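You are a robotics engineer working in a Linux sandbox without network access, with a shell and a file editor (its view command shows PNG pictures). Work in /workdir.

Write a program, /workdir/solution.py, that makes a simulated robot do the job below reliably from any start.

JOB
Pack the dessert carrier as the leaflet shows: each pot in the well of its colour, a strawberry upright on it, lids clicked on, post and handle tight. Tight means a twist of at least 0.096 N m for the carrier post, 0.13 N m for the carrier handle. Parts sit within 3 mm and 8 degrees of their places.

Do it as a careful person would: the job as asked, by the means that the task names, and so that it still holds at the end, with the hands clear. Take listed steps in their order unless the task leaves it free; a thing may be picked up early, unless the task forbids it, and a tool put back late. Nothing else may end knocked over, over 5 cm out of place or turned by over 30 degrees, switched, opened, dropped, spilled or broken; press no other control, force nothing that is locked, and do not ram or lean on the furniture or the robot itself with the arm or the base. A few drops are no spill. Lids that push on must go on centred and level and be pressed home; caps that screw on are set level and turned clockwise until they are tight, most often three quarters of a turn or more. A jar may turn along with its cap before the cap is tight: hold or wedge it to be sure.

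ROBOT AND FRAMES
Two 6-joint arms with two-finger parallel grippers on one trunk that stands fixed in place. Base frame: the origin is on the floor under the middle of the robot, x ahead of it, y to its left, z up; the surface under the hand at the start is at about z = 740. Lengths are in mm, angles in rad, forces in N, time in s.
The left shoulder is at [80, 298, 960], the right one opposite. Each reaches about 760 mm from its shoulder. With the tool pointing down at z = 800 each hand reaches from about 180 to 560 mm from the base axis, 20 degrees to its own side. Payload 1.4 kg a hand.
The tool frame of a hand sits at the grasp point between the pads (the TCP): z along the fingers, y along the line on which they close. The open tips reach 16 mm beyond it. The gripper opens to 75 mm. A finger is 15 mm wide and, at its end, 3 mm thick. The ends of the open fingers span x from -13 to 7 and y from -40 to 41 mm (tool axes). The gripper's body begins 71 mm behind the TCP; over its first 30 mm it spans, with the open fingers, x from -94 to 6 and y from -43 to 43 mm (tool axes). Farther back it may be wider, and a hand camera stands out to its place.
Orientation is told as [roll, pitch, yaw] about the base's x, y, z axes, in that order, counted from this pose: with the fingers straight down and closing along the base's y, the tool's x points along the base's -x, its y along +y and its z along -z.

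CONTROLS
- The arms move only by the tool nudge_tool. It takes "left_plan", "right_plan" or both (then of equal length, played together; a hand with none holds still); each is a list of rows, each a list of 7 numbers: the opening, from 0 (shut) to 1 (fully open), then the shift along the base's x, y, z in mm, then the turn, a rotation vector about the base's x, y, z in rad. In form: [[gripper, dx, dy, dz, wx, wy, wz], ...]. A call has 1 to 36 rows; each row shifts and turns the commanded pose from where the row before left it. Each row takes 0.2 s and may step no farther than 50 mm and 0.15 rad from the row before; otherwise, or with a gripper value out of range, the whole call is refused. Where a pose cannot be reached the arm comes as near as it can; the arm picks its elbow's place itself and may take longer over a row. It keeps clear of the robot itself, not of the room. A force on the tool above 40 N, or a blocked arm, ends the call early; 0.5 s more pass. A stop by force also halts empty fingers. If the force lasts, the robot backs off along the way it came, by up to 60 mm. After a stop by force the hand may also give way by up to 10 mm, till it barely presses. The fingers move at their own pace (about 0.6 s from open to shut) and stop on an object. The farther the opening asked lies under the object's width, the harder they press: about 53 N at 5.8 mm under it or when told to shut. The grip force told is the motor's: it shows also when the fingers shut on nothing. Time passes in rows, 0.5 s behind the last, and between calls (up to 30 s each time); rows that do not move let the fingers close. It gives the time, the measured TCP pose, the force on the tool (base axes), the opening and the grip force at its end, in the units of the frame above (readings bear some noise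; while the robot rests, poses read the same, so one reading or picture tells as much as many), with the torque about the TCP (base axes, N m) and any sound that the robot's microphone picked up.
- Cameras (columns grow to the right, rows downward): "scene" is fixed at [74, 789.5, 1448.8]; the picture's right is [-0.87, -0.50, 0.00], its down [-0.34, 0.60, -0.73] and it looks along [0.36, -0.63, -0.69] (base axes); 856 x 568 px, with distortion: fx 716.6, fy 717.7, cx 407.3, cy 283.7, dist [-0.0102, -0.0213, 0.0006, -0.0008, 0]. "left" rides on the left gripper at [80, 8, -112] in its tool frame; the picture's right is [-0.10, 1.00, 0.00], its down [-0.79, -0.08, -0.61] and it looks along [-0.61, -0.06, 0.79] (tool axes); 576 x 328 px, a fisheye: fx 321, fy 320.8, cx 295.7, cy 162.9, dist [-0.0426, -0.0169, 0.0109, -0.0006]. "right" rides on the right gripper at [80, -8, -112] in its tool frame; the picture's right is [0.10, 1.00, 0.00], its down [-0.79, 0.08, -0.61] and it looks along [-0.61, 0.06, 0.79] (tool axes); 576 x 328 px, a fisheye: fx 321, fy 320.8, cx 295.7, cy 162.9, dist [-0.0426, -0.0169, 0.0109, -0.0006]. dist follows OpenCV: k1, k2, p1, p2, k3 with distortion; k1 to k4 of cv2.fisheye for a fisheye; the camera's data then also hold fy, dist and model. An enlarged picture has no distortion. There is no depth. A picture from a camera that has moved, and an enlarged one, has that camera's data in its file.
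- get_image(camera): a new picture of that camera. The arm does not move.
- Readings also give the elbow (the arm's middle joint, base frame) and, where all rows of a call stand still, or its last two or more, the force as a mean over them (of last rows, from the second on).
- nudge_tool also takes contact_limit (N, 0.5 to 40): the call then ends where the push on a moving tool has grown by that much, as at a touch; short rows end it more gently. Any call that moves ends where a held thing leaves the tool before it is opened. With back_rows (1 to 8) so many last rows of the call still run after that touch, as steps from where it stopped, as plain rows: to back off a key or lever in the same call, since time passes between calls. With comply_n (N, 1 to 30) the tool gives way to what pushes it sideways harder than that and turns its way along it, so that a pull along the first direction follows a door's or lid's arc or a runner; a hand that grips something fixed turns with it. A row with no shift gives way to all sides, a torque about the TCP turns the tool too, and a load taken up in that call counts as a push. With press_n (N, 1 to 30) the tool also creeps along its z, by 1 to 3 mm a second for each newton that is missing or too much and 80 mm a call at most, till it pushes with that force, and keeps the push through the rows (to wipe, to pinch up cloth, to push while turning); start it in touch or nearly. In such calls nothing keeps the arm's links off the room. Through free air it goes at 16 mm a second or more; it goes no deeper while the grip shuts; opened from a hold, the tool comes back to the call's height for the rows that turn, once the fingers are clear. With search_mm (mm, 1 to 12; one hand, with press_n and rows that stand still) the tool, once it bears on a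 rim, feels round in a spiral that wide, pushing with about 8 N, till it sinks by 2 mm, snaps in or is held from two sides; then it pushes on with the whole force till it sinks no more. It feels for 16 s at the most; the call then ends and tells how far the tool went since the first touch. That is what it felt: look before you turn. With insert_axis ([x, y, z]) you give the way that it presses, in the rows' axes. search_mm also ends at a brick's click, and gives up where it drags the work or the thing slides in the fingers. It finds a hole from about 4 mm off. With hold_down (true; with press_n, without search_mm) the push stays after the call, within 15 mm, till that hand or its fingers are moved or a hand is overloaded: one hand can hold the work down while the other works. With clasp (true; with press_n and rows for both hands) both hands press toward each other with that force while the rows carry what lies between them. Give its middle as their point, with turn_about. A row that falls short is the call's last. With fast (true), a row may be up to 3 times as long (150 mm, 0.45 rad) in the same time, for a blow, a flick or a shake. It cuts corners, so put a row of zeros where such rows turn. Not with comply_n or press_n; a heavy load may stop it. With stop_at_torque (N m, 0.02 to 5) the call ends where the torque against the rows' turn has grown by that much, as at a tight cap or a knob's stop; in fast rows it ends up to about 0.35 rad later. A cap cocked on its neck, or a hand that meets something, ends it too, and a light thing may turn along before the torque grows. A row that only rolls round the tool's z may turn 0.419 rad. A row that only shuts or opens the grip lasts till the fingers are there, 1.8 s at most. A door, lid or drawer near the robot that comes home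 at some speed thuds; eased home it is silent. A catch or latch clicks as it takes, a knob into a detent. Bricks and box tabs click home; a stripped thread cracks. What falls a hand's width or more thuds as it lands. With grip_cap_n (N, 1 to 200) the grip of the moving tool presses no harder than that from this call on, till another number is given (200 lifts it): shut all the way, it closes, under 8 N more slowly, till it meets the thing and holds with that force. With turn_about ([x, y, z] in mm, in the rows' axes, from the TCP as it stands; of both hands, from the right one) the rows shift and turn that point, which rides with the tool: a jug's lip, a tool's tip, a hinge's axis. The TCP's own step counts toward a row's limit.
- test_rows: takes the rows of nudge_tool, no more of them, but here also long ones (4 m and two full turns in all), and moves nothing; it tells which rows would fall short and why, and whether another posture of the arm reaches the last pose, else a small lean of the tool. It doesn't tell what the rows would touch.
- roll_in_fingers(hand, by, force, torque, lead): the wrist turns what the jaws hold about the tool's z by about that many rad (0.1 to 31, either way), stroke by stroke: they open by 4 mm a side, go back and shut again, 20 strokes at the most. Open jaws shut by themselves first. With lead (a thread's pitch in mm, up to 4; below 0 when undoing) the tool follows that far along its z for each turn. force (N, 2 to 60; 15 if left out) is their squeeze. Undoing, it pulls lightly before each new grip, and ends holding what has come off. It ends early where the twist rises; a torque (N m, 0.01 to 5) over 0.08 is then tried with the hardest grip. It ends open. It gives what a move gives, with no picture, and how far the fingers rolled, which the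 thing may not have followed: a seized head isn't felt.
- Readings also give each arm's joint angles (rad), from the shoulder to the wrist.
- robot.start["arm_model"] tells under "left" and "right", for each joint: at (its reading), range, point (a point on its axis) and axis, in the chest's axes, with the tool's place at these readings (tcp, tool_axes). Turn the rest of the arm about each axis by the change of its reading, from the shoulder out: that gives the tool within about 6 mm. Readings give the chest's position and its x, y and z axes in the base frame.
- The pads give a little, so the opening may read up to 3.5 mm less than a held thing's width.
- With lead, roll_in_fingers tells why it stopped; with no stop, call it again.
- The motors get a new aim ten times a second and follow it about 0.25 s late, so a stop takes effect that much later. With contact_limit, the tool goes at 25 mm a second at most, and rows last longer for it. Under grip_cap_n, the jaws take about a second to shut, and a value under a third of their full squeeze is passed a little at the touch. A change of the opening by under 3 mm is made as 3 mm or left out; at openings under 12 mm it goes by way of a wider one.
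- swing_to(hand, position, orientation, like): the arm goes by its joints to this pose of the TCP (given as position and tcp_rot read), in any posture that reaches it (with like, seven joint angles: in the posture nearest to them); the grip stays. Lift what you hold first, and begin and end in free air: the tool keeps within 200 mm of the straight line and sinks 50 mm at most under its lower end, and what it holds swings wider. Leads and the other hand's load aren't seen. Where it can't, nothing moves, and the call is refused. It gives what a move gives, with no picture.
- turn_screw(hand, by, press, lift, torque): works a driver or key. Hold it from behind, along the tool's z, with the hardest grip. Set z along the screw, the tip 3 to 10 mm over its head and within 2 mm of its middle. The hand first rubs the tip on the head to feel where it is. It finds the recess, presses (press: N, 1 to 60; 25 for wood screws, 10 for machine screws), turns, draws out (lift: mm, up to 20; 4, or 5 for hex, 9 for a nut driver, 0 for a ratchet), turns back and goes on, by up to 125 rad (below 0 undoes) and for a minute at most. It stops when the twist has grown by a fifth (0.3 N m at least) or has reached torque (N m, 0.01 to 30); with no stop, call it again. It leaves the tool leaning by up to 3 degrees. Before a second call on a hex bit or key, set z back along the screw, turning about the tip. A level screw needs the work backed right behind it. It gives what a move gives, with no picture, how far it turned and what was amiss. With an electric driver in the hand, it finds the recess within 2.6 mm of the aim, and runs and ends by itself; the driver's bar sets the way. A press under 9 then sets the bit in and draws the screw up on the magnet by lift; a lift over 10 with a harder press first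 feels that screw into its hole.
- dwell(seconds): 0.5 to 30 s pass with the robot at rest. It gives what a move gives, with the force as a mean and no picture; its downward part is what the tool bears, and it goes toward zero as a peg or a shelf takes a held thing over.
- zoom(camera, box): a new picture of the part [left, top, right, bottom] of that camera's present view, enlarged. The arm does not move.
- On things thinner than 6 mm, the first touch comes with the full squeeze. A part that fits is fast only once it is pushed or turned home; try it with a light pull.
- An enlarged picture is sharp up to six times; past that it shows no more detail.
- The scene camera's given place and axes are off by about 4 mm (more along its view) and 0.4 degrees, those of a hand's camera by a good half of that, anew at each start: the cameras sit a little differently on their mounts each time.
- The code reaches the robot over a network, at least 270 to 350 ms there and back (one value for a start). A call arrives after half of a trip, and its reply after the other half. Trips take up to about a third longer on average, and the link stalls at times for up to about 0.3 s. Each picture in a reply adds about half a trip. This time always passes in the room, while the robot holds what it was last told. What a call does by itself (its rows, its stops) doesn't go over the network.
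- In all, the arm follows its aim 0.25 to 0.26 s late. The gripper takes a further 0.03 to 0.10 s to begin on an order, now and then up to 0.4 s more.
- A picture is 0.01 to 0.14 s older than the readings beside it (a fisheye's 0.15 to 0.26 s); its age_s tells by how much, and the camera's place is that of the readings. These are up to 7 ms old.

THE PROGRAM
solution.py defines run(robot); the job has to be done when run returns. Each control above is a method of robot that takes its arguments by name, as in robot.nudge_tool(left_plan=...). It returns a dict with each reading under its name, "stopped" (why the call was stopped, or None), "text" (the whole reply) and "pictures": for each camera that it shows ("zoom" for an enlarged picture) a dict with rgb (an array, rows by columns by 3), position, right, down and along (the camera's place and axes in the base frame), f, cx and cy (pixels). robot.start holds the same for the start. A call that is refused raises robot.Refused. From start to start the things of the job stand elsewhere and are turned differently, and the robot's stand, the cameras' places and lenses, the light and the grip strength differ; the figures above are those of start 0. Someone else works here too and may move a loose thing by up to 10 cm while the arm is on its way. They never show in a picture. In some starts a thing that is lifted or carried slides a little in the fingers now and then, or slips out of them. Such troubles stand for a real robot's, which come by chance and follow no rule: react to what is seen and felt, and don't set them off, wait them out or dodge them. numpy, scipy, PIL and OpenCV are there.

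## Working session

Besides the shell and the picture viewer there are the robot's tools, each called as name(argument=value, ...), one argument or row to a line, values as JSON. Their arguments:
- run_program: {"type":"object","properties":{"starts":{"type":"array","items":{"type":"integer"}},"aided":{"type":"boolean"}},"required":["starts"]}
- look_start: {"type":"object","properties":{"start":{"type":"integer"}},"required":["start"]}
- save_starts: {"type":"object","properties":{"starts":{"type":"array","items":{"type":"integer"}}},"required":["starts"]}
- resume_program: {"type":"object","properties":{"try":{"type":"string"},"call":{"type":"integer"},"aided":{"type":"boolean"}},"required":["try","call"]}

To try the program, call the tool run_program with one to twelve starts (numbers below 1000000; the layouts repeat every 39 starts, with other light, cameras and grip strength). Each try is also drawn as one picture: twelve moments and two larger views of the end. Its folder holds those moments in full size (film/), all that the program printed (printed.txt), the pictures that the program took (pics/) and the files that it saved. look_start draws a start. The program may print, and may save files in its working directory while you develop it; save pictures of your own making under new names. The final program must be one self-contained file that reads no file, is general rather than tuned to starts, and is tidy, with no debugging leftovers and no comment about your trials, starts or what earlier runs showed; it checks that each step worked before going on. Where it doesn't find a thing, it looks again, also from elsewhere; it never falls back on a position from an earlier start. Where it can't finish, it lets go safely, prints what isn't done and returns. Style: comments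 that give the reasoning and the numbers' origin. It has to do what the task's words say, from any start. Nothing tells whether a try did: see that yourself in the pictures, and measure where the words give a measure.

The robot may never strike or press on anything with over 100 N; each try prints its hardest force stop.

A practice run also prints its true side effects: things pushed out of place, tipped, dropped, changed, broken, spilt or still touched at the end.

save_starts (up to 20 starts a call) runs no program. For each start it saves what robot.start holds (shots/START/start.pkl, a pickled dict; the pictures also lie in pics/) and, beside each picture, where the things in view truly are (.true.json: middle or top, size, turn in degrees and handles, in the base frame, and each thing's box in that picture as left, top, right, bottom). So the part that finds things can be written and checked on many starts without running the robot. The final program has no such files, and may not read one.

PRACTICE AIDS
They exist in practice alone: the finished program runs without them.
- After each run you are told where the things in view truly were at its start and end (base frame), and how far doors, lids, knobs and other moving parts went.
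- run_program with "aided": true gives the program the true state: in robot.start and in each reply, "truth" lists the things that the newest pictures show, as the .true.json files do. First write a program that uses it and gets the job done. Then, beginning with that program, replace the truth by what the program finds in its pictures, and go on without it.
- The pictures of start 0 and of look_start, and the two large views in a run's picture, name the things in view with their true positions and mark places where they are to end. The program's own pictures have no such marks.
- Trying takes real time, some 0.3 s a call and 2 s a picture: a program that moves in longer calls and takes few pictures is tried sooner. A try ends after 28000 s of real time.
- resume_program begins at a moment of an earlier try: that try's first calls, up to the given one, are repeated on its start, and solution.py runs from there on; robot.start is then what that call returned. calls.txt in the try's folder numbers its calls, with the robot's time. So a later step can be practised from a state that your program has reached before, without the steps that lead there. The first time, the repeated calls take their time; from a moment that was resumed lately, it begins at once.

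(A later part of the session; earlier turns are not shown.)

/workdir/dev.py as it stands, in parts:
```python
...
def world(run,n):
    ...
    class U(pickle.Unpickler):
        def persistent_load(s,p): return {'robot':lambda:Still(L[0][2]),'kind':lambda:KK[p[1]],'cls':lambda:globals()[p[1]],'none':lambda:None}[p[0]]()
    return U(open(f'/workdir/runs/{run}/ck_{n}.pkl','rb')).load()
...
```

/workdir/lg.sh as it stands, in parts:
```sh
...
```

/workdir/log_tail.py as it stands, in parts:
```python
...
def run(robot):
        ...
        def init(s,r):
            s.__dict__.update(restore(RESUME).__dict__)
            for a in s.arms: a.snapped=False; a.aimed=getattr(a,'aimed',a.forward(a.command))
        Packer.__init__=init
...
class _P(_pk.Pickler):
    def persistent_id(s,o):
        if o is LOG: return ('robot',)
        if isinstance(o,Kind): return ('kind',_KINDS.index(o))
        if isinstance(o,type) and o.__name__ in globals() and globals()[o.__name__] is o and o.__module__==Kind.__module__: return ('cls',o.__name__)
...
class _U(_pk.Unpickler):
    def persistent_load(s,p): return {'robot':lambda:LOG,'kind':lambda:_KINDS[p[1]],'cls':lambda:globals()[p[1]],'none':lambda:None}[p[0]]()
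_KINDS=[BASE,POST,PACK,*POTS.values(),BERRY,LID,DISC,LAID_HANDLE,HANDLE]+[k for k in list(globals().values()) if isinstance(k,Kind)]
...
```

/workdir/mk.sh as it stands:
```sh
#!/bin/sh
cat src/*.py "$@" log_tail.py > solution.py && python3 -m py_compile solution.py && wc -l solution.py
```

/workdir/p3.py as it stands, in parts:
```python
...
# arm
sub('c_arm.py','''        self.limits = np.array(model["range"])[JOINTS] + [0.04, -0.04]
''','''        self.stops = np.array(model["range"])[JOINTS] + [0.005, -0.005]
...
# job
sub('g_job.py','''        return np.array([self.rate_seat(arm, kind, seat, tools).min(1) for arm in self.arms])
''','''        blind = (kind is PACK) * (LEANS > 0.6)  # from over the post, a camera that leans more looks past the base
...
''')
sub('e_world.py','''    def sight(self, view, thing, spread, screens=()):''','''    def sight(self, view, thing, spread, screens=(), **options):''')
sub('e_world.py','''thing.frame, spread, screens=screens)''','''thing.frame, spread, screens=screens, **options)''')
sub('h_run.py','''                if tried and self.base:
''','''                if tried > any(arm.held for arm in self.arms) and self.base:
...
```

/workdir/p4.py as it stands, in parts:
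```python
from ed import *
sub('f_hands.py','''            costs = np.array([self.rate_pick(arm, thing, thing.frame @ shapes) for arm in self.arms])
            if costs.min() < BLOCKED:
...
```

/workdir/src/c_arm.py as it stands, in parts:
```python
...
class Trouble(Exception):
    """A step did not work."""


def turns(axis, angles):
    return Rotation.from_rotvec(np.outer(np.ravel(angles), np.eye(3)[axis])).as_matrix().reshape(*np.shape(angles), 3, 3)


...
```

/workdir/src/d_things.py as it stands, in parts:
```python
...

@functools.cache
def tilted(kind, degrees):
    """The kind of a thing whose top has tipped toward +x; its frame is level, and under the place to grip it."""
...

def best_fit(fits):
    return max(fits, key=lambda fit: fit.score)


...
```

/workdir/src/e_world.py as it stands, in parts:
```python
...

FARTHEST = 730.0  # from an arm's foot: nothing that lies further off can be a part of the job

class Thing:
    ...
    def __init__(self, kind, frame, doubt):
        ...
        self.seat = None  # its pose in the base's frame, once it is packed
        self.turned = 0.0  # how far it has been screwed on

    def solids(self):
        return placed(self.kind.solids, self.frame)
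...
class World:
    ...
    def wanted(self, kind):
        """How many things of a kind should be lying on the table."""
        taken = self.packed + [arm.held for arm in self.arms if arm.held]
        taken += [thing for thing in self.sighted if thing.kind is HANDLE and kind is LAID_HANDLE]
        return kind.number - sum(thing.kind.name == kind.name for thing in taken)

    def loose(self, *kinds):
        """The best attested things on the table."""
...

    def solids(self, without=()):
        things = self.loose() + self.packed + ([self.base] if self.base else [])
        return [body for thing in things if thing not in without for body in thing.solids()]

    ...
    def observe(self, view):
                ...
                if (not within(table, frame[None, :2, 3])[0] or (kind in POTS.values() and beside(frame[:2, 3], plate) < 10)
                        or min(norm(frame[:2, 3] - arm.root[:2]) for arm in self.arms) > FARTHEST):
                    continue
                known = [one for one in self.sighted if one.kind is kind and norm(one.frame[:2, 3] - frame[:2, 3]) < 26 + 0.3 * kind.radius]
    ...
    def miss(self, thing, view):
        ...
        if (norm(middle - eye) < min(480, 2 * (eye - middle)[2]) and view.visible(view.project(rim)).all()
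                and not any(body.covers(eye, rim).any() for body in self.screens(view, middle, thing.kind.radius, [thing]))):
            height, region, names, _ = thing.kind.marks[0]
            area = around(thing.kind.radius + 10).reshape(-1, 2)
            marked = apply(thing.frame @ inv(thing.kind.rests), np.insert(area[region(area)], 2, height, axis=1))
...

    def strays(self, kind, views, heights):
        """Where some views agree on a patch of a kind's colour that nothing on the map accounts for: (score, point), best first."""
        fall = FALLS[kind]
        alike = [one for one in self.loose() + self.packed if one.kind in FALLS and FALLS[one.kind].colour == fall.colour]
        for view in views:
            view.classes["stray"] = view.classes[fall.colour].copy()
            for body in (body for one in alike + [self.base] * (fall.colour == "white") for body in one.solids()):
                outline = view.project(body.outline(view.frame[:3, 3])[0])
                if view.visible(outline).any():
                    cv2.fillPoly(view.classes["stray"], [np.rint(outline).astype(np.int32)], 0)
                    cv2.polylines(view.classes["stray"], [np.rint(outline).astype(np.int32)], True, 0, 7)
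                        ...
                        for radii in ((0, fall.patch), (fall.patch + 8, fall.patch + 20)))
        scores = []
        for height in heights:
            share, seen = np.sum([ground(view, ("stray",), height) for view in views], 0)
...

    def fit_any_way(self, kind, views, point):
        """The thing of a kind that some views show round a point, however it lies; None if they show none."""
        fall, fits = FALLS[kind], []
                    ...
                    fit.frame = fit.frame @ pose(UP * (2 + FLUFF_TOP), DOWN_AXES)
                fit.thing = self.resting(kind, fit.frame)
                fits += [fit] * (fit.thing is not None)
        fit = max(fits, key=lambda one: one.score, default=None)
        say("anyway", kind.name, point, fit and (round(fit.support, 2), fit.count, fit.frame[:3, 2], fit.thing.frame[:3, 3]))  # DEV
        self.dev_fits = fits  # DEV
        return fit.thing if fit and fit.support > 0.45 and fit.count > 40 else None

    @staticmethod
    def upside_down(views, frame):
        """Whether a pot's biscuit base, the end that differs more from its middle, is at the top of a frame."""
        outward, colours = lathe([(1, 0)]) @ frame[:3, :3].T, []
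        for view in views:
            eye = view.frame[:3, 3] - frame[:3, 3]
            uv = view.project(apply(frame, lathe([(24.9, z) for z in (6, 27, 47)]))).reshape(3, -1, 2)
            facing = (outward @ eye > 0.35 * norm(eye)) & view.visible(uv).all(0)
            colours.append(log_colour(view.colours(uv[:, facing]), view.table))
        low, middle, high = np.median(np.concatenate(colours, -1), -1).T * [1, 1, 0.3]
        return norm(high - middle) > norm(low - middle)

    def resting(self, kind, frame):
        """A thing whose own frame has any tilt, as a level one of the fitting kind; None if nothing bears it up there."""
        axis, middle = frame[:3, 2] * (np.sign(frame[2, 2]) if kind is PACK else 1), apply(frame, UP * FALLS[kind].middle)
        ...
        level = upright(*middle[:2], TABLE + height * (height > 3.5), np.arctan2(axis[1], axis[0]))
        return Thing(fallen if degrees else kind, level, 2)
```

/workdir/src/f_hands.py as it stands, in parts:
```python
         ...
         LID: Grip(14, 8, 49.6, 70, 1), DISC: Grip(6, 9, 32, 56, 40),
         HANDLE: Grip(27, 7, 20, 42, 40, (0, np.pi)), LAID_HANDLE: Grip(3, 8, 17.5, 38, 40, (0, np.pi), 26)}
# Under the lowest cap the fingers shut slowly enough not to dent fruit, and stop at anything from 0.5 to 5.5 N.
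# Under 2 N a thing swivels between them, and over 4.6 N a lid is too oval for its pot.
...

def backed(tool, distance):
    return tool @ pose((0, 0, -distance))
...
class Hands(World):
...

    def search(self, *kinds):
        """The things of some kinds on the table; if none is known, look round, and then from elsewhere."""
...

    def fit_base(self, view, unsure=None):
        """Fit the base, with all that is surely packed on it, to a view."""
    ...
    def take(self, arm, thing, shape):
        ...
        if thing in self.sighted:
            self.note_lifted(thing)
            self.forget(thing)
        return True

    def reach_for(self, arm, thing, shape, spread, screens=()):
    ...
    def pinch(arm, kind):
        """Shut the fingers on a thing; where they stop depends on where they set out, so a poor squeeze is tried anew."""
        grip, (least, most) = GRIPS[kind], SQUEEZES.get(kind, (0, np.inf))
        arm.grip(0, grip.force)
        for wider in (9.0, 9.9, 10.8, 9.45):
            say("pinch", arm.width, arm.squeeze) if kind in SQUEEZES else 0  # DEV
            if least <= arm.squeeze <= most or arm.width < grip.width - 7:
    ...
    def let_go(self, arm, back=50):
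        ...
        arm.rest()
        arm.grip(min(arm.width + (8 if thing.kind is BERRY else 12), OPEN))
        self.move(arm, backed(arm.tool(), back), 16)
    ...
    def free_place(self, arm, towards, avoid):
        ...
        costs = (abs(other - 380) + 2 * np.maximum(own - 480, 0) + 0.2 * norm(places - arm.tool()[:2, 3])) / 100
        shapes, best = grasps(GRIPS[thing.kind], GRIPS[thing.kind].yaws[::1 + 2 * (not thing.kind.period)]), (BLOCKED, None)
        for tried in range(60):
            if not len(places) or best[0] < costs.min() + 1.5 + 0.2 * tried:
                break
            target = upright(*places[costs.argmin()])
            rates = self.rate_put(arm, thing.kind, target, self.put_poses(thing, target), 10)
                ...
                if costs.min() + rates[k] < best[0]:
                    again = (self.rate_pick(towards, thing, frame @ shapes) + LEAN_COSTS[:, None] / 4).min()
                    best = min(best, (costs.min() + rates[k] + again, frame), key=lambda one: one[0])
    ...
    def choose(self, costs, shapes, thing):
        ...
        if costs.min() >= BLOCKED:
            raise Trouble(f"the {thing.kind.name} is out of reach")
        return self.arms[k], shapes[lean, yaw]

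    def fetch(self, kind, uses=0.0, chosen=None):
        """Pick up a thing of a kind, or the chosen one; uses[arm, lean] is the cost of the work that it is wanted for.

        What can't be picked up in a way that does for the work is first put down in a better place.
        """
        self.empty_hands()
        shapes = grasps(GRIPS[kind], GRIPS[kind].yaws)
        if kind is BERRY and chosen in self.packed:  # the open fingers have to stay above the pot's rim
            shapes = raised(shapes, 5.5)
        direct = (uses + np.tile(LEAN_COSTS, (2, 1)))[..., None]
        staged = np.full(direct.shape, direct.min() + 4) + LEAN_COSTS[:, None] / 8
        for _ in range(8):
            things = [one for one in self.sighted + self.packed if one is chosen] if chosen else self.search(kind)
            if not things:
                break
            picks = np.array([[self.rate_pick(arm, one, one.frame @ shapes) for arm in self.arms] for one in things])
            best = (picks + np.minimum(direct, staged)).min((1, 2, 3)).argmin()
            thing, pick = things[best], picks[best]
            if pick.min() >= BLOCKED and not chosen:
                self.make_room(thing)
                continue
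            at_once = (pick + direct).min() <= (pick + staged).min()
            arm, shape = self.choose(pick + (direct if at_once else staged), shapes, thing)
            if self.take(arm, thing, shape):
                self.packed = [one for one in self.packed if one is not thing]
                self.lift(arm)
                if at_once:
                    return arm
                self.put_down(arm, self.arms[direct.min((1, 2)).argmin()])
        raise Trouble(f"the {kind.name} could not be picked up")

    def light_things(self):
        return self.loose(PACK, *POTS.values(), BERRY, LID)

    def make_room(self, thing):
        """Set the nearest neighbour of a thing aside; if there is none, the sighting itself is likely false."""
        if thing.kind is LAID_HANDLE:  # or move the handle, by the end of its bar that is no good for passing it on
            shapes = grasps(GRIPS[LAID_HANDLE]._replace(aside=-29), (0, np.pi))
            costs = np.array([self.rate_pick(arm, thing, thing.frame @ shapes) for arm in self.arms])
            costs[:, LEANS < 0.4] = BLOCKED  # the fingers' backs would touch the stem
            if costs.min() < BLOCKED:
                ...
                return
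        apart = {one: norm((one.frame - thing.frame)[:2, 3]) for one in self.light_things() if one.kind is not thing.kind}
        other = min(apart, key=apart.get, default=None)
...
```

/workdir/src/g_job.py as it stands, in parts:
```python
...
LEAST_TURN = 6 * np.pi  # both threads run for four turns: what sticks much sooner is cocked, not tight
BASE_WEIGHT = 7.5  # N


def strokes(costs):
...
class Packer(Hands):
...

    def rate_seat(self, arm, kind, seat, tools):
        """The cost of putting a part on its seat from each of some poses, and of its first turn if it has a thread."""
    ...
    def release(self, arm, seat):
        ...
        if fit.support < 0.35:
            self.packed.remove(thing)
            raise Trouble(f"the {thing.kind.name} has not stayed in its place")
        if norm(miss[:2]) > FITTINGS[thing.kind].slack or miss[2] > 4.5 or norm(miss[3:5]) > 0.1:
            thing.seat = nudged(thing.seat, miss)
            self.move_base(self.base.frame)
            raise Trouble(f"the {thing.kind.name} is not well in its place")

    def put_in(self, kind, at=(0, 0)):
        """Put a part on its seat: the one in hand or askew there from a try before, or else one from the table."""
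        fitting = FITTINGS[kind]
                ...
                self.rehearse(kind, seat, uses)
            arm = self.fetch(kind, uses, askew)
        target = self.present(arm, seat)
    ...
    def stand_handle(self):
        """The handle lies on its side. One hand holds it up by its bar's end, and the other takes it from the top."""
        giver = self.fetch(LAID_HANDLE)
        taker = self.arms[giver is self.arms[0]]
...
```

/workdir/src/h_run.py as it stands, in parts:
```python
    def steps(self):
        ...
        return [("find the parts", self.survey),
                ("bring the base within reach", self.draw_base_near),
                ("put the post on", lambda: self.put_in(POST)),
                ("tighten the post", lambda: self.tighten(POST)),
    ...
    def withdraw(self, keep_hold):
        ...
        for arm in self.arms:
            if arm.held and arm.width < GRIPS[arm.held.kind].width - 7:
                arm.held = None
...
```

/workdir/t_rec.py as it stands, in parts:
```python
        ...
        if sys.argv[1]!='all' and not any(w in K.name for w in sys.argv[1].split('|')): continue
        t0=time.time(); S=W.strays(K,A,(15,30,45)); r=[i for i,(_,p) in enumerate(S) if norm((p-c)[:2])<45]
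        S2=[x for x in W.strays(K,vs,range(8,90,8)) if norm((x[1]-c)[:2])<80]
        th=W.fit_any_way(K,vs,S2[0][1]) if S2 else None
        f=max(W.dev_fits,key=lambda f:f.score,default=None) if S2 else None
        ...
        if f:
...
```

```bash
cd /workdir && grep -l "CKPT tip" runs/*/dev.txt; cat > t_tip.py <<'E'
exec(open('dev.py').read())
def test(v,fr,tag):
    v.classify(v.tab); W=World.__new__(World)
    sp=[f for _,f in BERRY.spot(v,.5) if norm((f-fr)[:2,3])<30]; fr=shifted(sp[0],UP*(fr[2,3]-sp[0][2,3])*0) if sp and fr[2,3]<743 else fr
    f=locate(v,BERRY,fr,(6,1.5,.005,.1),(6,4,2.5)); mid=apply(f.frame,UP*12)
    R=[locate(v,tilted(BERRY,d),upright(*mid[:2],f.frame[2,3],y),(6,1.5,.05,.2),(8,4,2.5)) for d in(95,124) for y in RING[::6]]; r=best_fit(R)
    print(tag,f'd{norm(v.frame[:3,3]-mid):.0f} up {f.support:.2f} {f.score:.0f} n{f.expected} | lie {r.support:.2f} {r.score:.0f}')
for run in sys.argv[1:]:
    V,_=load(run)
    for v in V:
        if v.tag.endswith(' tip'): test(v,v.more[0],'TIP')
        elif 'hover straw' in v.tag and v.more[0][2,3]<760: test(v,v.more[0],run[-2:])
E
(python3 t_tip.py 026_start1 026_start4 026_start6 026_start7 026_start14 > v/p1.txt 2>&1 &) ; python3 t_tip.py $(grep -l "CKPT tip" runs/*/dev.txt | cut -d/ -f2) 026_start16 026_start18 026_start21 > v/p2.txt 2>&1; sleep 3; cat v/p1.txt v/p2.txt | paste - - 
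```

```text
16 d204 up 0.88 20 n40 | lie 0.65 11	16 d207 up 0.90 21 n40 | lie 0.88 20
16 d204 up 0.90 21 n40 | lie 0.85 18	16 d206 up 0.93 19 n40 | lie 0.68 13
18 d204 up 0.90 19 n40 | lie 0.68 12	18 d202 up 0.88 21 n40 | lie 0.65 12
18 d206 up 0.82 19 n40 | lie 0.68 12	18 d207 up 0.82 18 n40 | lie 0.68 11
21 d205 up 0.93 23 n40 | lie 0.82 17	21 d201 up 0.82 18 n40 | lie 0.82 18
21 d203 up 0.95 20 n40 | lie 0.70 13	21 d204 up 0.95 22 n40 | lie 0.68 14
```

```bash
cd /workdir && sleep 5; cat v/p1.txt | paste - -; grep -c . runs/025_start44/dev.txt; for r in runs/02[45]_*; do python3 - $r <<'E'
import sys,pickle
f=open(sys.argv[1]+'/dev.txt').read()
if 'tip' in f: print(sys.argv[1])
E
done; ./lg.sh 024_start44 'strawberry' | head
```

```text
t1 d205 up 0.95 23 n40 | lie 0.90 21	t1 d205 up 0.93 22 n40 | lie 0.68 13
t1 d204 up 0.75 17 n40 | lie 0.68 11	t1 d205 up 0.93 22 n40 | lie 0.80 18
t4 d206 up 0.75 13 n40 | lie 0.82 17	t4 d210 up 0.90 21 n40 | lie 0.65 12
t4 d208 up 0.93 24 n40 | lie 0.80 16	t4 d247 up 0.60 11 n40 | lie 0.65 13
t6 d204 up 0.95 22 n40 | lie 0.78 17	t6 d204 up 0.88 19 n40 | lie 0.68 14
t6 d206 up 0.90 20 n40 | lie 0.82 18	t6 d204 up 0.93 22 n40 | lie 0.65 13
t7 d203 up 0.97 22 n40 | lie 0.65 14	t7 d202 up 0.88 21 n40 | lie 0.85 19
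t7 d204 up 0.95 22 n40 | lie 0.65 12	t7 d206 up 0.95 23 n40 | lie 0.75 15
14 d207 up 0.90 19 n40 | lie 0.60 12	14 d208 up 0.93 19 n40 | lie 0.72 16
14 d207 up 0.75 15 n40 | lie 0.68 13	14 d207 up 0.85 18 n40 | lie 0.72 13
155
```

```bash
cd /workdir && python3 - <<'E'
from ed import *
# move tilted behind GRIPS
s=open('src/d_things.py').read(); a=s.index('@functools.cache\ndef tilted'); b=s.index('def best_fit'); open('src/d_things.py','w').write(s[:a]+s[b:])
sub('f_hands.py','''def backed(tool, distance):''','''def holds(kind):
    """The ways to take a thing from the table, by lean and yaw, and a cost that rules some of them out."""
    shapes = grasps(GRIPS[kind], GRIPS[kind].yaws)
    barred = np.zeros(shapes.shape[:2])
    for aside, yaw, least, most in SPARE_HOLDS * (kind is LAID_HANDLE):
        shapes = np.hstack([shapes, grasps(GRIPS[kind]._replace(aside=aside), [yaw])])
        barred = np.c_[barred, BLOCKED * ((LEANS < least) | (LEANS > most))]
    return shapes, barred


@functools.cache
def tilted(kind, degrees):
    """The kind of a thing whose top has tipped toward +x; its frame is level, and under the place to grip it."""
    fall = FALLS[kind]
    lying = pose(axes=rot([0, np.radians(degrees), 0])) @ pose(-UP * fall.middle)
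    points = np.vstack([body.points for body in placed(kind.bodies if kind is BERRY else kind.solids, lying)])
    middle, symmetric = -points[:, 2].min(), degrees == 180
    lying = shifted(lying, UP * middle)
    fallen = Kind(kind.name, 1, norm(points[:, :2]).max(), np.ptp(points[:, 2]), placed(fall.bodies, lying), [],
                  placed(kind.solids, lying), None if symmetric else 2 * np.pi, stacked=kind is POST)
    fallen.upright, fallen.lying, PROOF[fallen] = kind, lying, (0, 0.4, 14)
    GRIPS[fallen] = Grip(max(middle - 8.5, 2.5), 8, fall.width, min(fall.width + 16 + 5 * (fall.width > 50), OPEN), GRIPS[kind].force,
                         tuple(YAWS) if symmetric else (0, np.pi))
    return fallen


def righted(kind, hold):
    """How nearly upright a fallen thing can be put down, turned about the jaws' line: a cost, its kind then and its hold."""
    fall, points = FALLS[kind.upright], hand_points(GRIPS[kind].width + 9)
    if not kind.period:
        hold = hold @ upright(0, 0, 0, yaw_of(inv(hold)))
    for cost, degrees in [(tilt / 10, tilt) for tilt in range(0, fall.rights + 1, 5)] + [(20, fall.tilts[0])]:
        goal = tilted(kind.upright, degrees)
        tool = goal.lying @ inv(kind.lying) @ inv(hold)
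        if apply(tool, points)[:, 2].min() > 1.3 and -0.85 < np.arctan2(-tool[2, 0], -tool[2, 2]) < 1.1:
            return cost, goal, inv(tool)
    return 25, kind, hold


def righting_costs(kind):
    return np.array([[righted(kind, inv(shape))[0] for shape in row] for row in holds(kind)[0]])


def backed(tool, distance):''')
sub('f_hands.py','''# Under the lowest cap''','''# A lying handle can also be moved, though not passed on, by its bar's other end or by its stem:
# (aside, yaw, and the least and greatest lean at which the fingers clear the rest of it).
SPARE_HOLDS = [(-29, 0, 0.4, 2), (-29, np.pi, 0.4, 2), (-25, np.pi / 2, 0.5, 2), (28, -np.pi / 2, -1, 0.85)]
# Under the lowest cap''')
sub('f_hands.py','LAID_HANDLE: Grip(3, 8, 17.5, 38,','LAID_HANDLE: Grip(3, 8, 18.5, 38,')
sub('f_hands.py','SQUEEZES.get(kind, (0, np.inf))','SQUEEZES.get(kind.upright, (0, np.inf))')
sub('f_hands.py','if kind in SQUEEZES else 0','if kind.upright in SQUEEZES else 0')
sub('f_hands.py','(8 if thing.kind is BERRY else 12)','(8 if thing.kind.upright is BERRY else 12)')
between('f_hands.py','    def search(self, *kinds):','    def fit_base(','''    def look_for(self, kinds, number):
        """Until so many things of some kinds are known, look round, then for fallen ones, and then from elsewhere."""
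        def missing():
            return len(self.loose(*kinds)) < number

        for places in (LOOKOUTS, OTHER_LOOKOUTS):
            views = []
            for arm, place in itertools.product(sorted(self.arms, key=lambda one: one.parked), places):
                if missing():
                    views += self.scan(arm, [place])
                    self.observe(views[-1])
            if missing() and kinds[0] in FALLS:
                for point in self.strays(kinds[0], views):
                    if missing():
                        self.recover(Thing(kinds[0], pose(point - UP * kinds[0].height / 2), 0))

    def search(self, *kinds):
        """The things of some kinds on the table; there has to be one."""
        self.look_for(kinds, 1)
        if not self.loose(*kinds):
            raise Trouble(f"no {kinds[0].name} is to be seen")
        return self.loose(*kinds)

    def take_stock(self):
        """Look for all that the map lacks, since it may be in the way."""
        for kind in KINDS:
            self.look_for([kind], self.wanted(kind))

    def inspect(self, thing):
        """Look at a thing from three sides, and map it however it lies; False if it is not about."""
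        kind, point = thing.kind.upright, thing.middle()
        self.empty_hands()
        self.sighted = [one for one in self.sighted
                        if one.kind.upright is not kind or norm((one.middle() - point)[:2]) > FALLS[kind].patch + 12]
        goals = {}
        for arm in sorted(self.arms, key=lambda one: norm((point - one.root)[:2])):
            arm.opening = OPEN
            goals[arm] = [goal for turn in (-1.2, 0, 1.2) if (goal := self.eyeing(arm, point, turn, 1010, 0.3)) is not None]
        arm, views = max(goals, key=lambda one: min(len(goals[one]), 2)), []
        self.use(arm)
        for goal in goals[arm]:
            self.travel(arm, goal)
            views.append(arm.look())
            keep("inspect " + kind.name, views[-1], point)  # DEV
        for place in [one for one in self.strays(kind, views) if norm((one - point)[:2]) < 115][:2] if len(views) > 1 else []:
            found = self.fit_any_way(kind, views, place)
            if found:
                thing.kind, thing.frame, thing.doubt, thing.trust, thing.inspected = *found, 3, 2.5, True
                self.sighted.append(thing)
                return True
        return False

''')
sub('f_hands.py','''        for view in views:
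            self.observe(view)

    @staticmethod
    def sight_held''','''        for view in views:
            self.observe(view)
        self.take_stock()

    @staticmethod
    def sight_held''')
sub('f_hands.py','''            self.note_lifted(thing)
            self.forget(thing)
        return True''','''            self.note_lifted(thing)
            self.forget(thing)
        thing.inspected = False
        return True''')
between('f_hands.py','''    @staticmethod
    def check_hold(arm):''','''    @staticmethod
    def put_poses''','''    @staticmethod
    def still_holds(arm):
        if arm.squeeze < 0.6:  # under the lowest cap the fingers don't close any further by themselves
            arm.grip(0, 3)
        return arm.width > GRIPS[arm.held.kind].width - 7

    def check_hold(self, arm):
        if not self.still_holds(arm):
            raise Trouble(f"the {arm.held.kind.name} slipped out")

''')
sub('h_run.py','if arm.held and arm.width < GRIPS[arm.held.kind].width - 7:','if arm.held and not self.still_holds(arm):')
sub('f_hands.py','''        shapes, best = grasps(GRIPS[thing.kind], GRIPS[thing.kind].yaws[::1 + 2 * (not thing.kind.period)]), (BLOCKED, None)
''','''        shapes, best = grasps(GRIPS[thing.kind], GRIPS[thing.kind].yaws[::1 + 2 * (not thing.kind.period)]), (BLOCKED, None)
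        uses = LEAN_COSTS[:, None] / 4
        if thing.kind.lying[2, 2] < 0.5 and thing.kind.period:  # it is yet to be stood up
            uses = uses + righting_costs(thing.kind)
''')
sub('f_hands.py','''frame @ shapes) + LEAN_COSTS[:, None] / 4).min()''','''frame @ shapes, avoid) + uses).min()''')
between('f_hands.py','    def fetch(self, kind','    def light_things','''    def fetch(self, kind, uses=0.0, chosen=None):
        """Pick up a thing of a kind, or the chosen one; uses[arm, lean, yaw] is the cost of the work that it is wanted for.

        What can't be picked up in a way that does for the work is first put down in a better place.
        """
        self.empty_hands()
        shapes, barred = holds(kind)
        direct = uses + np.array([LEAN_COSTS[:, None] + barred for _ in self.arms])
        staged = direct.min() + 4 + LEAN_COSTS[:, None] / 8 + barred
        for _ in range(12):
            things = [one for one in self.sighted + self.packed if one is chosen] if chosen else self.search(kind)
            if not things:
                break
            picks = np.array([[self.rate_pick(arm, one, one.frame @ self.over_rim(one, shapes)) for arm in self.arms] for one in things])
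            best = (picks + np.minimum(direct, staged)).min((1, 2, 3)).argmin()
            thing, pick = things[best], picks[best]
            if kind is BERRY and not (chosen or thing.inspected):  # from any one side, a tipped berry may pass for upright
                self.recover(thing)
            elif (pick + barred).min() >= BLOCKED and not chosen:
                self.make_room(thing)
            else:
                at_once = (pick + direct).min() <= (pick + staged).min()
                arm, shape = self.choose(pick + (direct if at_once else staged), self.over_rim(thing, shapes), thing)
                if self.take(arm, thing, shape):
                    self.packed = [one for one in self.packed if one is not thing]
                    self.lift(arm)
                    if at_once:
                        return arm
                    self.put_down(arm, self.arms[direct.min((1, 2)).argmin()])
                elif kind in FALLS and thing not in self.sighted + self.packed:
                    self.recover(thing)
        raise Trouble(f"the {kind.name} could not be picked up")

    def over_rim(self, thing, shapes):
        """The grasps for a thing; round a berry on a pot, the open fingers have to stay above the rim."""
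        return raised(shapes, 5.5 * bool(thing.kind.upright is BERRY and self.stacked(thing.frame)))

    def recover(self, thing):
        """See how a thing lies, and if it has fallen, stand it up: in stages, where the hand can't turn it so far at once."""
        kind = thing.kind.upright
        for _ in range(6):
            if not self.inspect(thing) or thing.kind is kind:
                return
            shapes = self.over_rim(thing, holds(thing.kind)[0])
            picks = np.array([self.rate_pick(arm, thing, thing.frame @ shapes) for arm in self.arms])
            if picks.min() >= BLOCKED:
                self.make_room(thing)
                continue
            arm, shape = self.choose(picks + LEAN_COSTS[:, None] / 4 + righting_costs(thing.kind), shapes, thing)
            if self.take(arm, thing, shape):
                self.lift(arm, 50)
                self.sight_held(arm.look())
                cost, thing.kind, thing.hold = righted(thing.kind, thing.hold)
                say("righted", cost, thing.kind.lying[:3, 2])  # DEV
                self.put_down(arm)
                if cost < 20:
                    thing.kind = kind
                    return
        raise Trouble(f"the fallen {kind.name} could not be stood up")

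''')
between('f_hands.py','        if thing.kind is LAID_HANDLE:  # or move the handle','        apart = {','')
sub('g_job.py','arm = self.fetch(kind, uses, askew)','arm = self.fetch(kind, uses[..., None], askew)')
sub('g_job.py','giver = self.fetch(LAID_HANDLE)','giver = self.fetch(LAID_HANDLE, BLOCKED * np.r_[0, 0, np.ones(len(SPARE_HOLDS))])')
sub('g_job.py','''    def rate_seat(''','''    def clear_round_base(self):
        """Set aside, while the hand can still get at them, the things that the packed carrier would hem in."""
        tower = [column(body) for body in placed([TOWER], self.base.frame)]
        for thing in self.loose():
            tools = thing.frame @ grasps(GRIPS[thing.kind], GRIPS[thing.kind].yaws)
            if min(self.rate_pick(arm, thing, tools, tower, self.loose()).min() for arm in self.arms) >= BLOCKED:
                try:
                    self.put_down(self.fetch(thing.kind, chosen=thing), avoid=tower)
                except OutOfReach:  # its neighbours are in the way; they will be gone in its turn
                    pass

    def rate_seat(''')
sub('g_job.py','BASE_WEIGHT = 7.5  # N\n','BASE_WEIGHT = 7.5  # N\nTOWER = Body(rounded_box((78, 78, 124), 30, (0, 0, 0)))  # the room that the packed carrier takes\n')
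sub('f_hands.py','raise Trouble(f"the {thing.kind.name} is out of reach")','raise OutOfReach(f"the {thing.kind.name} is out of reach")')
sub('c_arm.py','''    """A step did not work."""
''','''    """A step did not work."""


class OutOfReach(Trouble):
    """There is no way to take hold of a thing."""
''')
sub('h_run.py','''                ("bring the base within reach", self.draw_base_near),
''','''                ("account for all of them", self.take_stock),
                ("bring the base within reach", self.draw_base_near),
                ("clear the ground round the base", self.clear_round_base),
''')
sub('g_job.py','''            self.packed.remove(thing)
            raise Trouble(f"the {thing.kind.name} has not stayed in its place")
''','''            self.packed.remove(thing)
            if thing.kind in FALLS:
                self.recover(thing)
                if thing in self.sighted and norm((thing.frame - base @ seat)[:2, 3]) < 30:  # it is there, but askew
                    self.forget(thing)
                    thing.seat = inv(self.base.frame) @ thing.frame
                    self.packed.append(thing)
            raise Trouble(f"the {thing.kind.name} has not stayed in its place")
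''')
# world
sub('e_world.py','''        self.turned = 0.0  # how far it has been screwed on
''','''        self.turned = 0.0  # how far it has been screwed on
        self.inspected = False  # whether it has been seen from three sides since it last moved
''')
sub('e_world.py','''        taken = self.packed + [arm.held for arm in self.arms if arm.held]
''','''        taken = self.packed + self.fallen() + [arm.held for arm in self.arms if arm.held]
''')
sub('e_world.py','''    def loose(self, *kinds):''','''    def fallen(self):
        return [thing for thing in self.sighted if thing.kind is not thing.kind.upright]

    def loose(self, *kinds):''')
sub('e_world.py','things = self.loose() + self.packed + ([self.base]','things = self.loose() + self.fallen() + self.packed + ([self.base]')
sub('e_world.py','''                        or min(norm(frame[:2, 3] - arm.root[:2]) for arm in self.arms) > FARTHEST):''','''                        or min(norm(frame[:2, 3] - arm.root[:2]) for arm in self.arms) > FARTHEST
                        or any(norm((one.frame - frame)[:2, 3]) < one.kind.radius + 10 for one in self.fallen())):''')
sub('e_world.py','''self.screens(view, middle, thing.kind.radius, [thing]))):
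''','''self.screens(view, middle, thing.kind.radius, [thing]))
                and not proven(thing.kind, self.sight(view, thing, (4, 1, 0.005, 0.05)))):
''')
between('e_world.py','    def strays(self','        fall = FALLS[kind]\n        alike','''    def strays(self, kind, views):
        """The points where some views agree on a patch of a kind's colour that nothing on the map accounts for, best first."""
''')
between('e_world.py','        scores = []\n        for height in heights','    def fit_any_way','''        columns, heights, scores = self.columns(), np.arange(8, 100, 9), []
        support = np.max([(beside(GRID, one) < fall.width / 2) * (one[4] - TABLE) for one in columns if one[4] < 830], 0)
        for height in heights:
            share, seen = np.sum([ground(view, ("stray",), height) for view in views], 0)
            score = average(share / np.maximum(seen, 1.5), inner / inner.sum() - outer / outer.sum())
            scores.append(score * (height < support + fall.width / 2 + 12))
        on_table = within(GRID[self.table_top()].astype(np.float32), GRID.reshape(-1, 2), 10).reshape(GRID.shape[:2])
        near = np.min([norm(GRID - arm.root[:2]) for arm in self.arms], 0) < FARTHEST
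        scores, found = np.array(scores) * (on_table & near & (self.scenery > 0)), []
        while len(found) < 4 and scores.max() > 0.04:
            level, *cell = np.unravel_index(scores.argmax(), scores.shape)
            found.append(np.r_[GRID[tuple(cell)], TABLE + heights[level]])
            say("stray", kind.name, round(scores.max(), 2), found[-1])  # DEV
            scores[:, norm(GRID - GRID[tuple(cell)]) < fall.patch + 30] = 0
        return found

''')
sub('e_world.py','"""The thing of a kind that some views show round a point, however it lies; None if they show none."""','"""The kind and frame of a thing that some views show round a point, however it lies; None if they show none."""')
sub('e_world.py','''                fit.thing = self.resting(kind, fit.frame)
                fits += [fit] * (fit.thing is not None)''','''                fit.found = self.resting(kind, fit.frame)
                fits += [fit] * bool(fit.found)''')
sub('e_world.py','fit.thing.frame[:3, 3]))  # DEV','fit.found[1][:3, 3], round(fit.score), round(max([f.score for f in fits if (f.found[0] is kind) != (fit.found[0] is kind)], default=-99))))  # DEV')
sub('e_world.py','        self.dev_fits = fits  # DEV\n','        DEV_FITS[:] = fits  # DEV\n')
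sub('e_world.py','FARTHEST = 730.0','DEV_FITS = []  # DEV\nFARTHEST = 730.0')
sub('e_world.py','return fit.thing if fit and fit.support > 0.45 and fit.count > 40 else None','return fit.found if fit and fit.support > 0.45 and fit.count > 30 else None')
sub('e_world.py','''"""A thing whose own frame has any tilt, as a level one of the fitting kind; None if nothing bears it up there."""''','''"""For a thing whose own frame has any tilt: the fitting kind and its level frame; None if nothing bears it up there."""''')
sub('e_world.py','return Thing(fallen if degrees else kind, level, 2)','return fallen if degrees else kind, level')
# pickling of tilted kinds in checkpoints
s=open('log_tail.py').read()
s=s.replace("        if isinstance(o,Kind): return","        if isinstance(o,Kind) and o.upright is not o: return ('tilted',_KINDS.index(o.upright),round(np.degrees(np.arccos(o.lying[2,2].clip(-1,1)))))\n        if isinstance(o,Kind): return")
s=s.replace("{'robot':lambda:LOG,","{'tilted':lambda:tilted(_KINDS[p[1]],p[2]),'robot':lambda:LOG,")
s=s.replace("            for a in s.arms: a.snapped=False;","            for t in s.sighted+s.packed: t.inspected=False\n            for a in s.arms: a.motors=getattr(a,'motors',a.q); a.snapped=False;")
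open('log_tail.py','w').write(s)
s=open('dev.py').read(); s=s.replace("{'robot':lambda:Still","{'tilted':lambda:tilted(KK[p[1]],p[2]),'robot':lambda:Still"); open('dev.py','w').write(s)
s=open('t_rec.py').read()
s=s.replace("t0=time.time(); S=W.strays(K,A,(15,30,45)); r=[i for i,(_,p) in enumerate(S)","t0=time.time(); W.sighted=[o for o in W.sighted if o.kind is not K or norm((o.middle()-c)[:2])>FALLS[K].patch+12]; S=W.strays(K,A); r=[i for i,p in enumerate(S)")
s=s.replace("S2=[x for x in W.strays(K,vs,range(8,90,8)) if norm((x[1]-c)[:2])<80]","S2=sorted([(0,x) for x in W.strays(K,vs) if norm((x-c)[:2])<115][:2],key=lambda x:norm(x[1]-c))")
s=s.replace("W.dev_fits","DEV_FITS").replace("np.round([x[0] for x in S[:4]],2),","").replace("f.thing.frame","f.found[1]")
open('t_rec.py','w').write(s)
E
(python3 t_rec.py 'post|lid|straw' 44 46 47 > v/p1.txt 2>&1 &); python3 t_rec.py 'post|lid|straw' 62 48 49 69 > v/p2.txt 2>&1; sleep 8; cat v/p1.txt v/p2.txt | sed 's/  */ /g'
python3 - <<'E'
exec(open('dev.py').read())
for K,d in ((POTS['pink'],90),(POTS['pink'],52),(POTS['pink'],180),(PACK,90),(BERRY,95),(BERRY,124),(LID,109),(LID,180),(POST,90)):
    k=tilted(K,d); t=time.time(); c=righting_costs(k); print(K.name,d,GRIPS[k].low.__round__(1),c[:,0],c[:,1] if k.period else '',round(time.time()-t,1))
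E
```

```text
44 strawb [479 345 751] 126 rank [1] pt [-3 -1 6] sup 0.89 n 107 sc 61/43 tilt 123 d [-2 -1 1] z 0 4s
44 strawb [415 430 750] 121 rank [0] pt [-3 2 -2] sup 0.88 n 106 sc 59/53 tilt 121 d [-2 -1 0] z 0 3s
44 strawb [299 314 750] 121 rank [0] pt [-3 -2 -2] sup 0.85 n 68 sc 39/33 tilt 121 d [-1 -2 0] z 0 3s
44 lid [ 385 -402 759] 180 rank [2] pt [-1 -2 16] sup 0.83 n 233 sc 136/15 tilt 180 d [-2 0 0] z 0 3s
44 lid [ 326 -218 759] 180 rank [1] pt [-2 -2 16] sup 0.72 n 134 sc 72/20 tilt 177 d [-2 -2 0] z 0 2s
46 strawb [231 446 750] 124 rank [0] pt [-3 2 -2] sup 0.94 n 75 sc 44/34 tilt 121 d [-3 -2 -1] z 0 3s
46 lid [609 -16 759] 180 rank [] pt [ 43 -36 16] sup 0.30 n 73 sc -2/-3 tilt 107 d [ 46 -21 13] z 5 NONE 3s
46 post [ 200 -129 749] 90 rank [] pt [16 1 -1] sup 0.45 n 58 sc 14/12 tilt 92 d [23 15 -2] z 0 4s
47 strawb [347 132 753] 91 rank [0] pt [1 0 4] sup 0.88 n 106 sc 57/42 tilt 93 d [-2 0 0] z 0 4s
47 strawb [216 215 752] 101 rank [1] pt [0 1 5] sup 0.85 n 44 sc 23/16 tilt 65 d [-1 0 2] z 0 3s
47 lid [ 313 -287 759] 180 rank [3] pt [-1 -1 16] sup 0.78 n 145 sc 85/25 tilt 179 d [0 0 0] z 0 2s
47 post [ 255 -204 749] 90 rank [] pt [-63 56 8] sup 0.52 n 45 sc 14/11 tilt 93 d [-60 70 3] z 0 4s
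62 strawb [511 470 753] 94 rank [0] pt [ 1 -2 4] sup 0.94 n 113 sc 62/50 tilt 101 d [0 0 2] z 0 4s
62 strawb [382 252 753] 91 rank [1] pt [ 2 -4 -5] sup 0.89 n 77 sc 44/38 tilt 120 d [-1 0 -2] z 0 4s
62 strawb [551 116 750] 128 rank [2] pt [ 1 -4 7] sup 0.94 n 113 sc 68/48 tilt 119 d [0 0 4] z 0 4s
62 lid [434 -73 766] 109 rank [1] pt [ 6 -11 9] sup 0.66 n 152 sc 80/20 tilt 109 d [-1 -1 1] z 0 3s
62 post [360 76 764] 90 rank [] pt [] None NONE 2s
48 strawb [267 126 759] 94 rank [0] pt [-3 2 -2] sup 0.94 n 75 sc 38/29 tilt 121 d [ 0 -2 0] z 7 3s
48 strawb [478 111 753] 94 rank [1] pt [-2 1 -5] sup 0.96 n 110 sc 62/55 tilt 103 d [ 0 0 -2] z 0 4s
49 strawb [317 -6 771] 61 rank [0] pt [-5 -2 4] sup 0.78 n 93 sc 50/41 tilt 59 d [-3 0 2] z 16 3s
49 lid [ 425 -181 759] 180 rank [2] pt [-1 -3 16] sup 0.73 n 200 sc 111/23 tilt 179 d [-1 -1 -1] z 0 3s
69 lid [ 319 -499 759] 180 rank [3] pt [-3 -1 16] sup 0.67 n 187 sc 95/7 tilt 179 d [-2 -1 3] z 0 3s
69 post [ 211 -195 749] 90 rank [] pt [13 7 -1] sup 0.67 n 89 sc 41/10 tilt 91 d [-1 0 -1] z 0 4s
pink pot 90 18.5 [ 1. 20. 20. 20. 20. 20. 20. 20. 20. 20. 20. 25.] [20.  20.  20.  20.  20.  20.  20.   0.5  0.5  0.   0.   0. ] 0.0
pink pot 52 29.4 [ 0.  0.  0.  0.  1. 20. 20. 20. 20. 20. 20. 20.] [20.  20.   1.   0.5  0.   0.   0.   0.   0.   0.   0.   0. ] 0.0
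pink pot 180 24.5 [25 25 25 25 25 25 25 25 25 20 20 20]  0.2
cool pack 90 18.5 [20. 20. 20. 20. 20. 20. 20. 20. 20. 20. 20. 25.] [20.  20.  20.  20.  20.  20.  20.   0.5  0.   0.   0.   0. ] 0.0
strawberry 95 4.8 [ 2. 20. 20. 20. 20. 20. 20. 20. 20. 20. 20. 25.] [20.  20.  20.  20.  20.  20.  20.   2.   1.5  1.   0.5  0. ] 0.0
strawberry 124 4.9 [20 20 20 20 20 20 25 25 25 25 25 25] [25 25 20 20 20 20 20 20 20 20 20 20] 0.0
lid 109 22.1 [ 3.5  4.  20.  20.  20.  20.  20.  20.  20.  20.  20.  25. ] [20.  20.  20.  20.  20.  20.   4.   3.   2.5  2.   2.   1.5] 0.0
lid 180 23.9 [25 25 25 25 25 25 20 20 20 20 20 20]  0.2
post 90 2.5 [20. 20. 20. 20. 20. 20. 20. 20. 20. 20. 25. 25.] [20. 20. 20. 20. 20. 20. 20. 20.  0.  0.  0.  0.] 0.0
```

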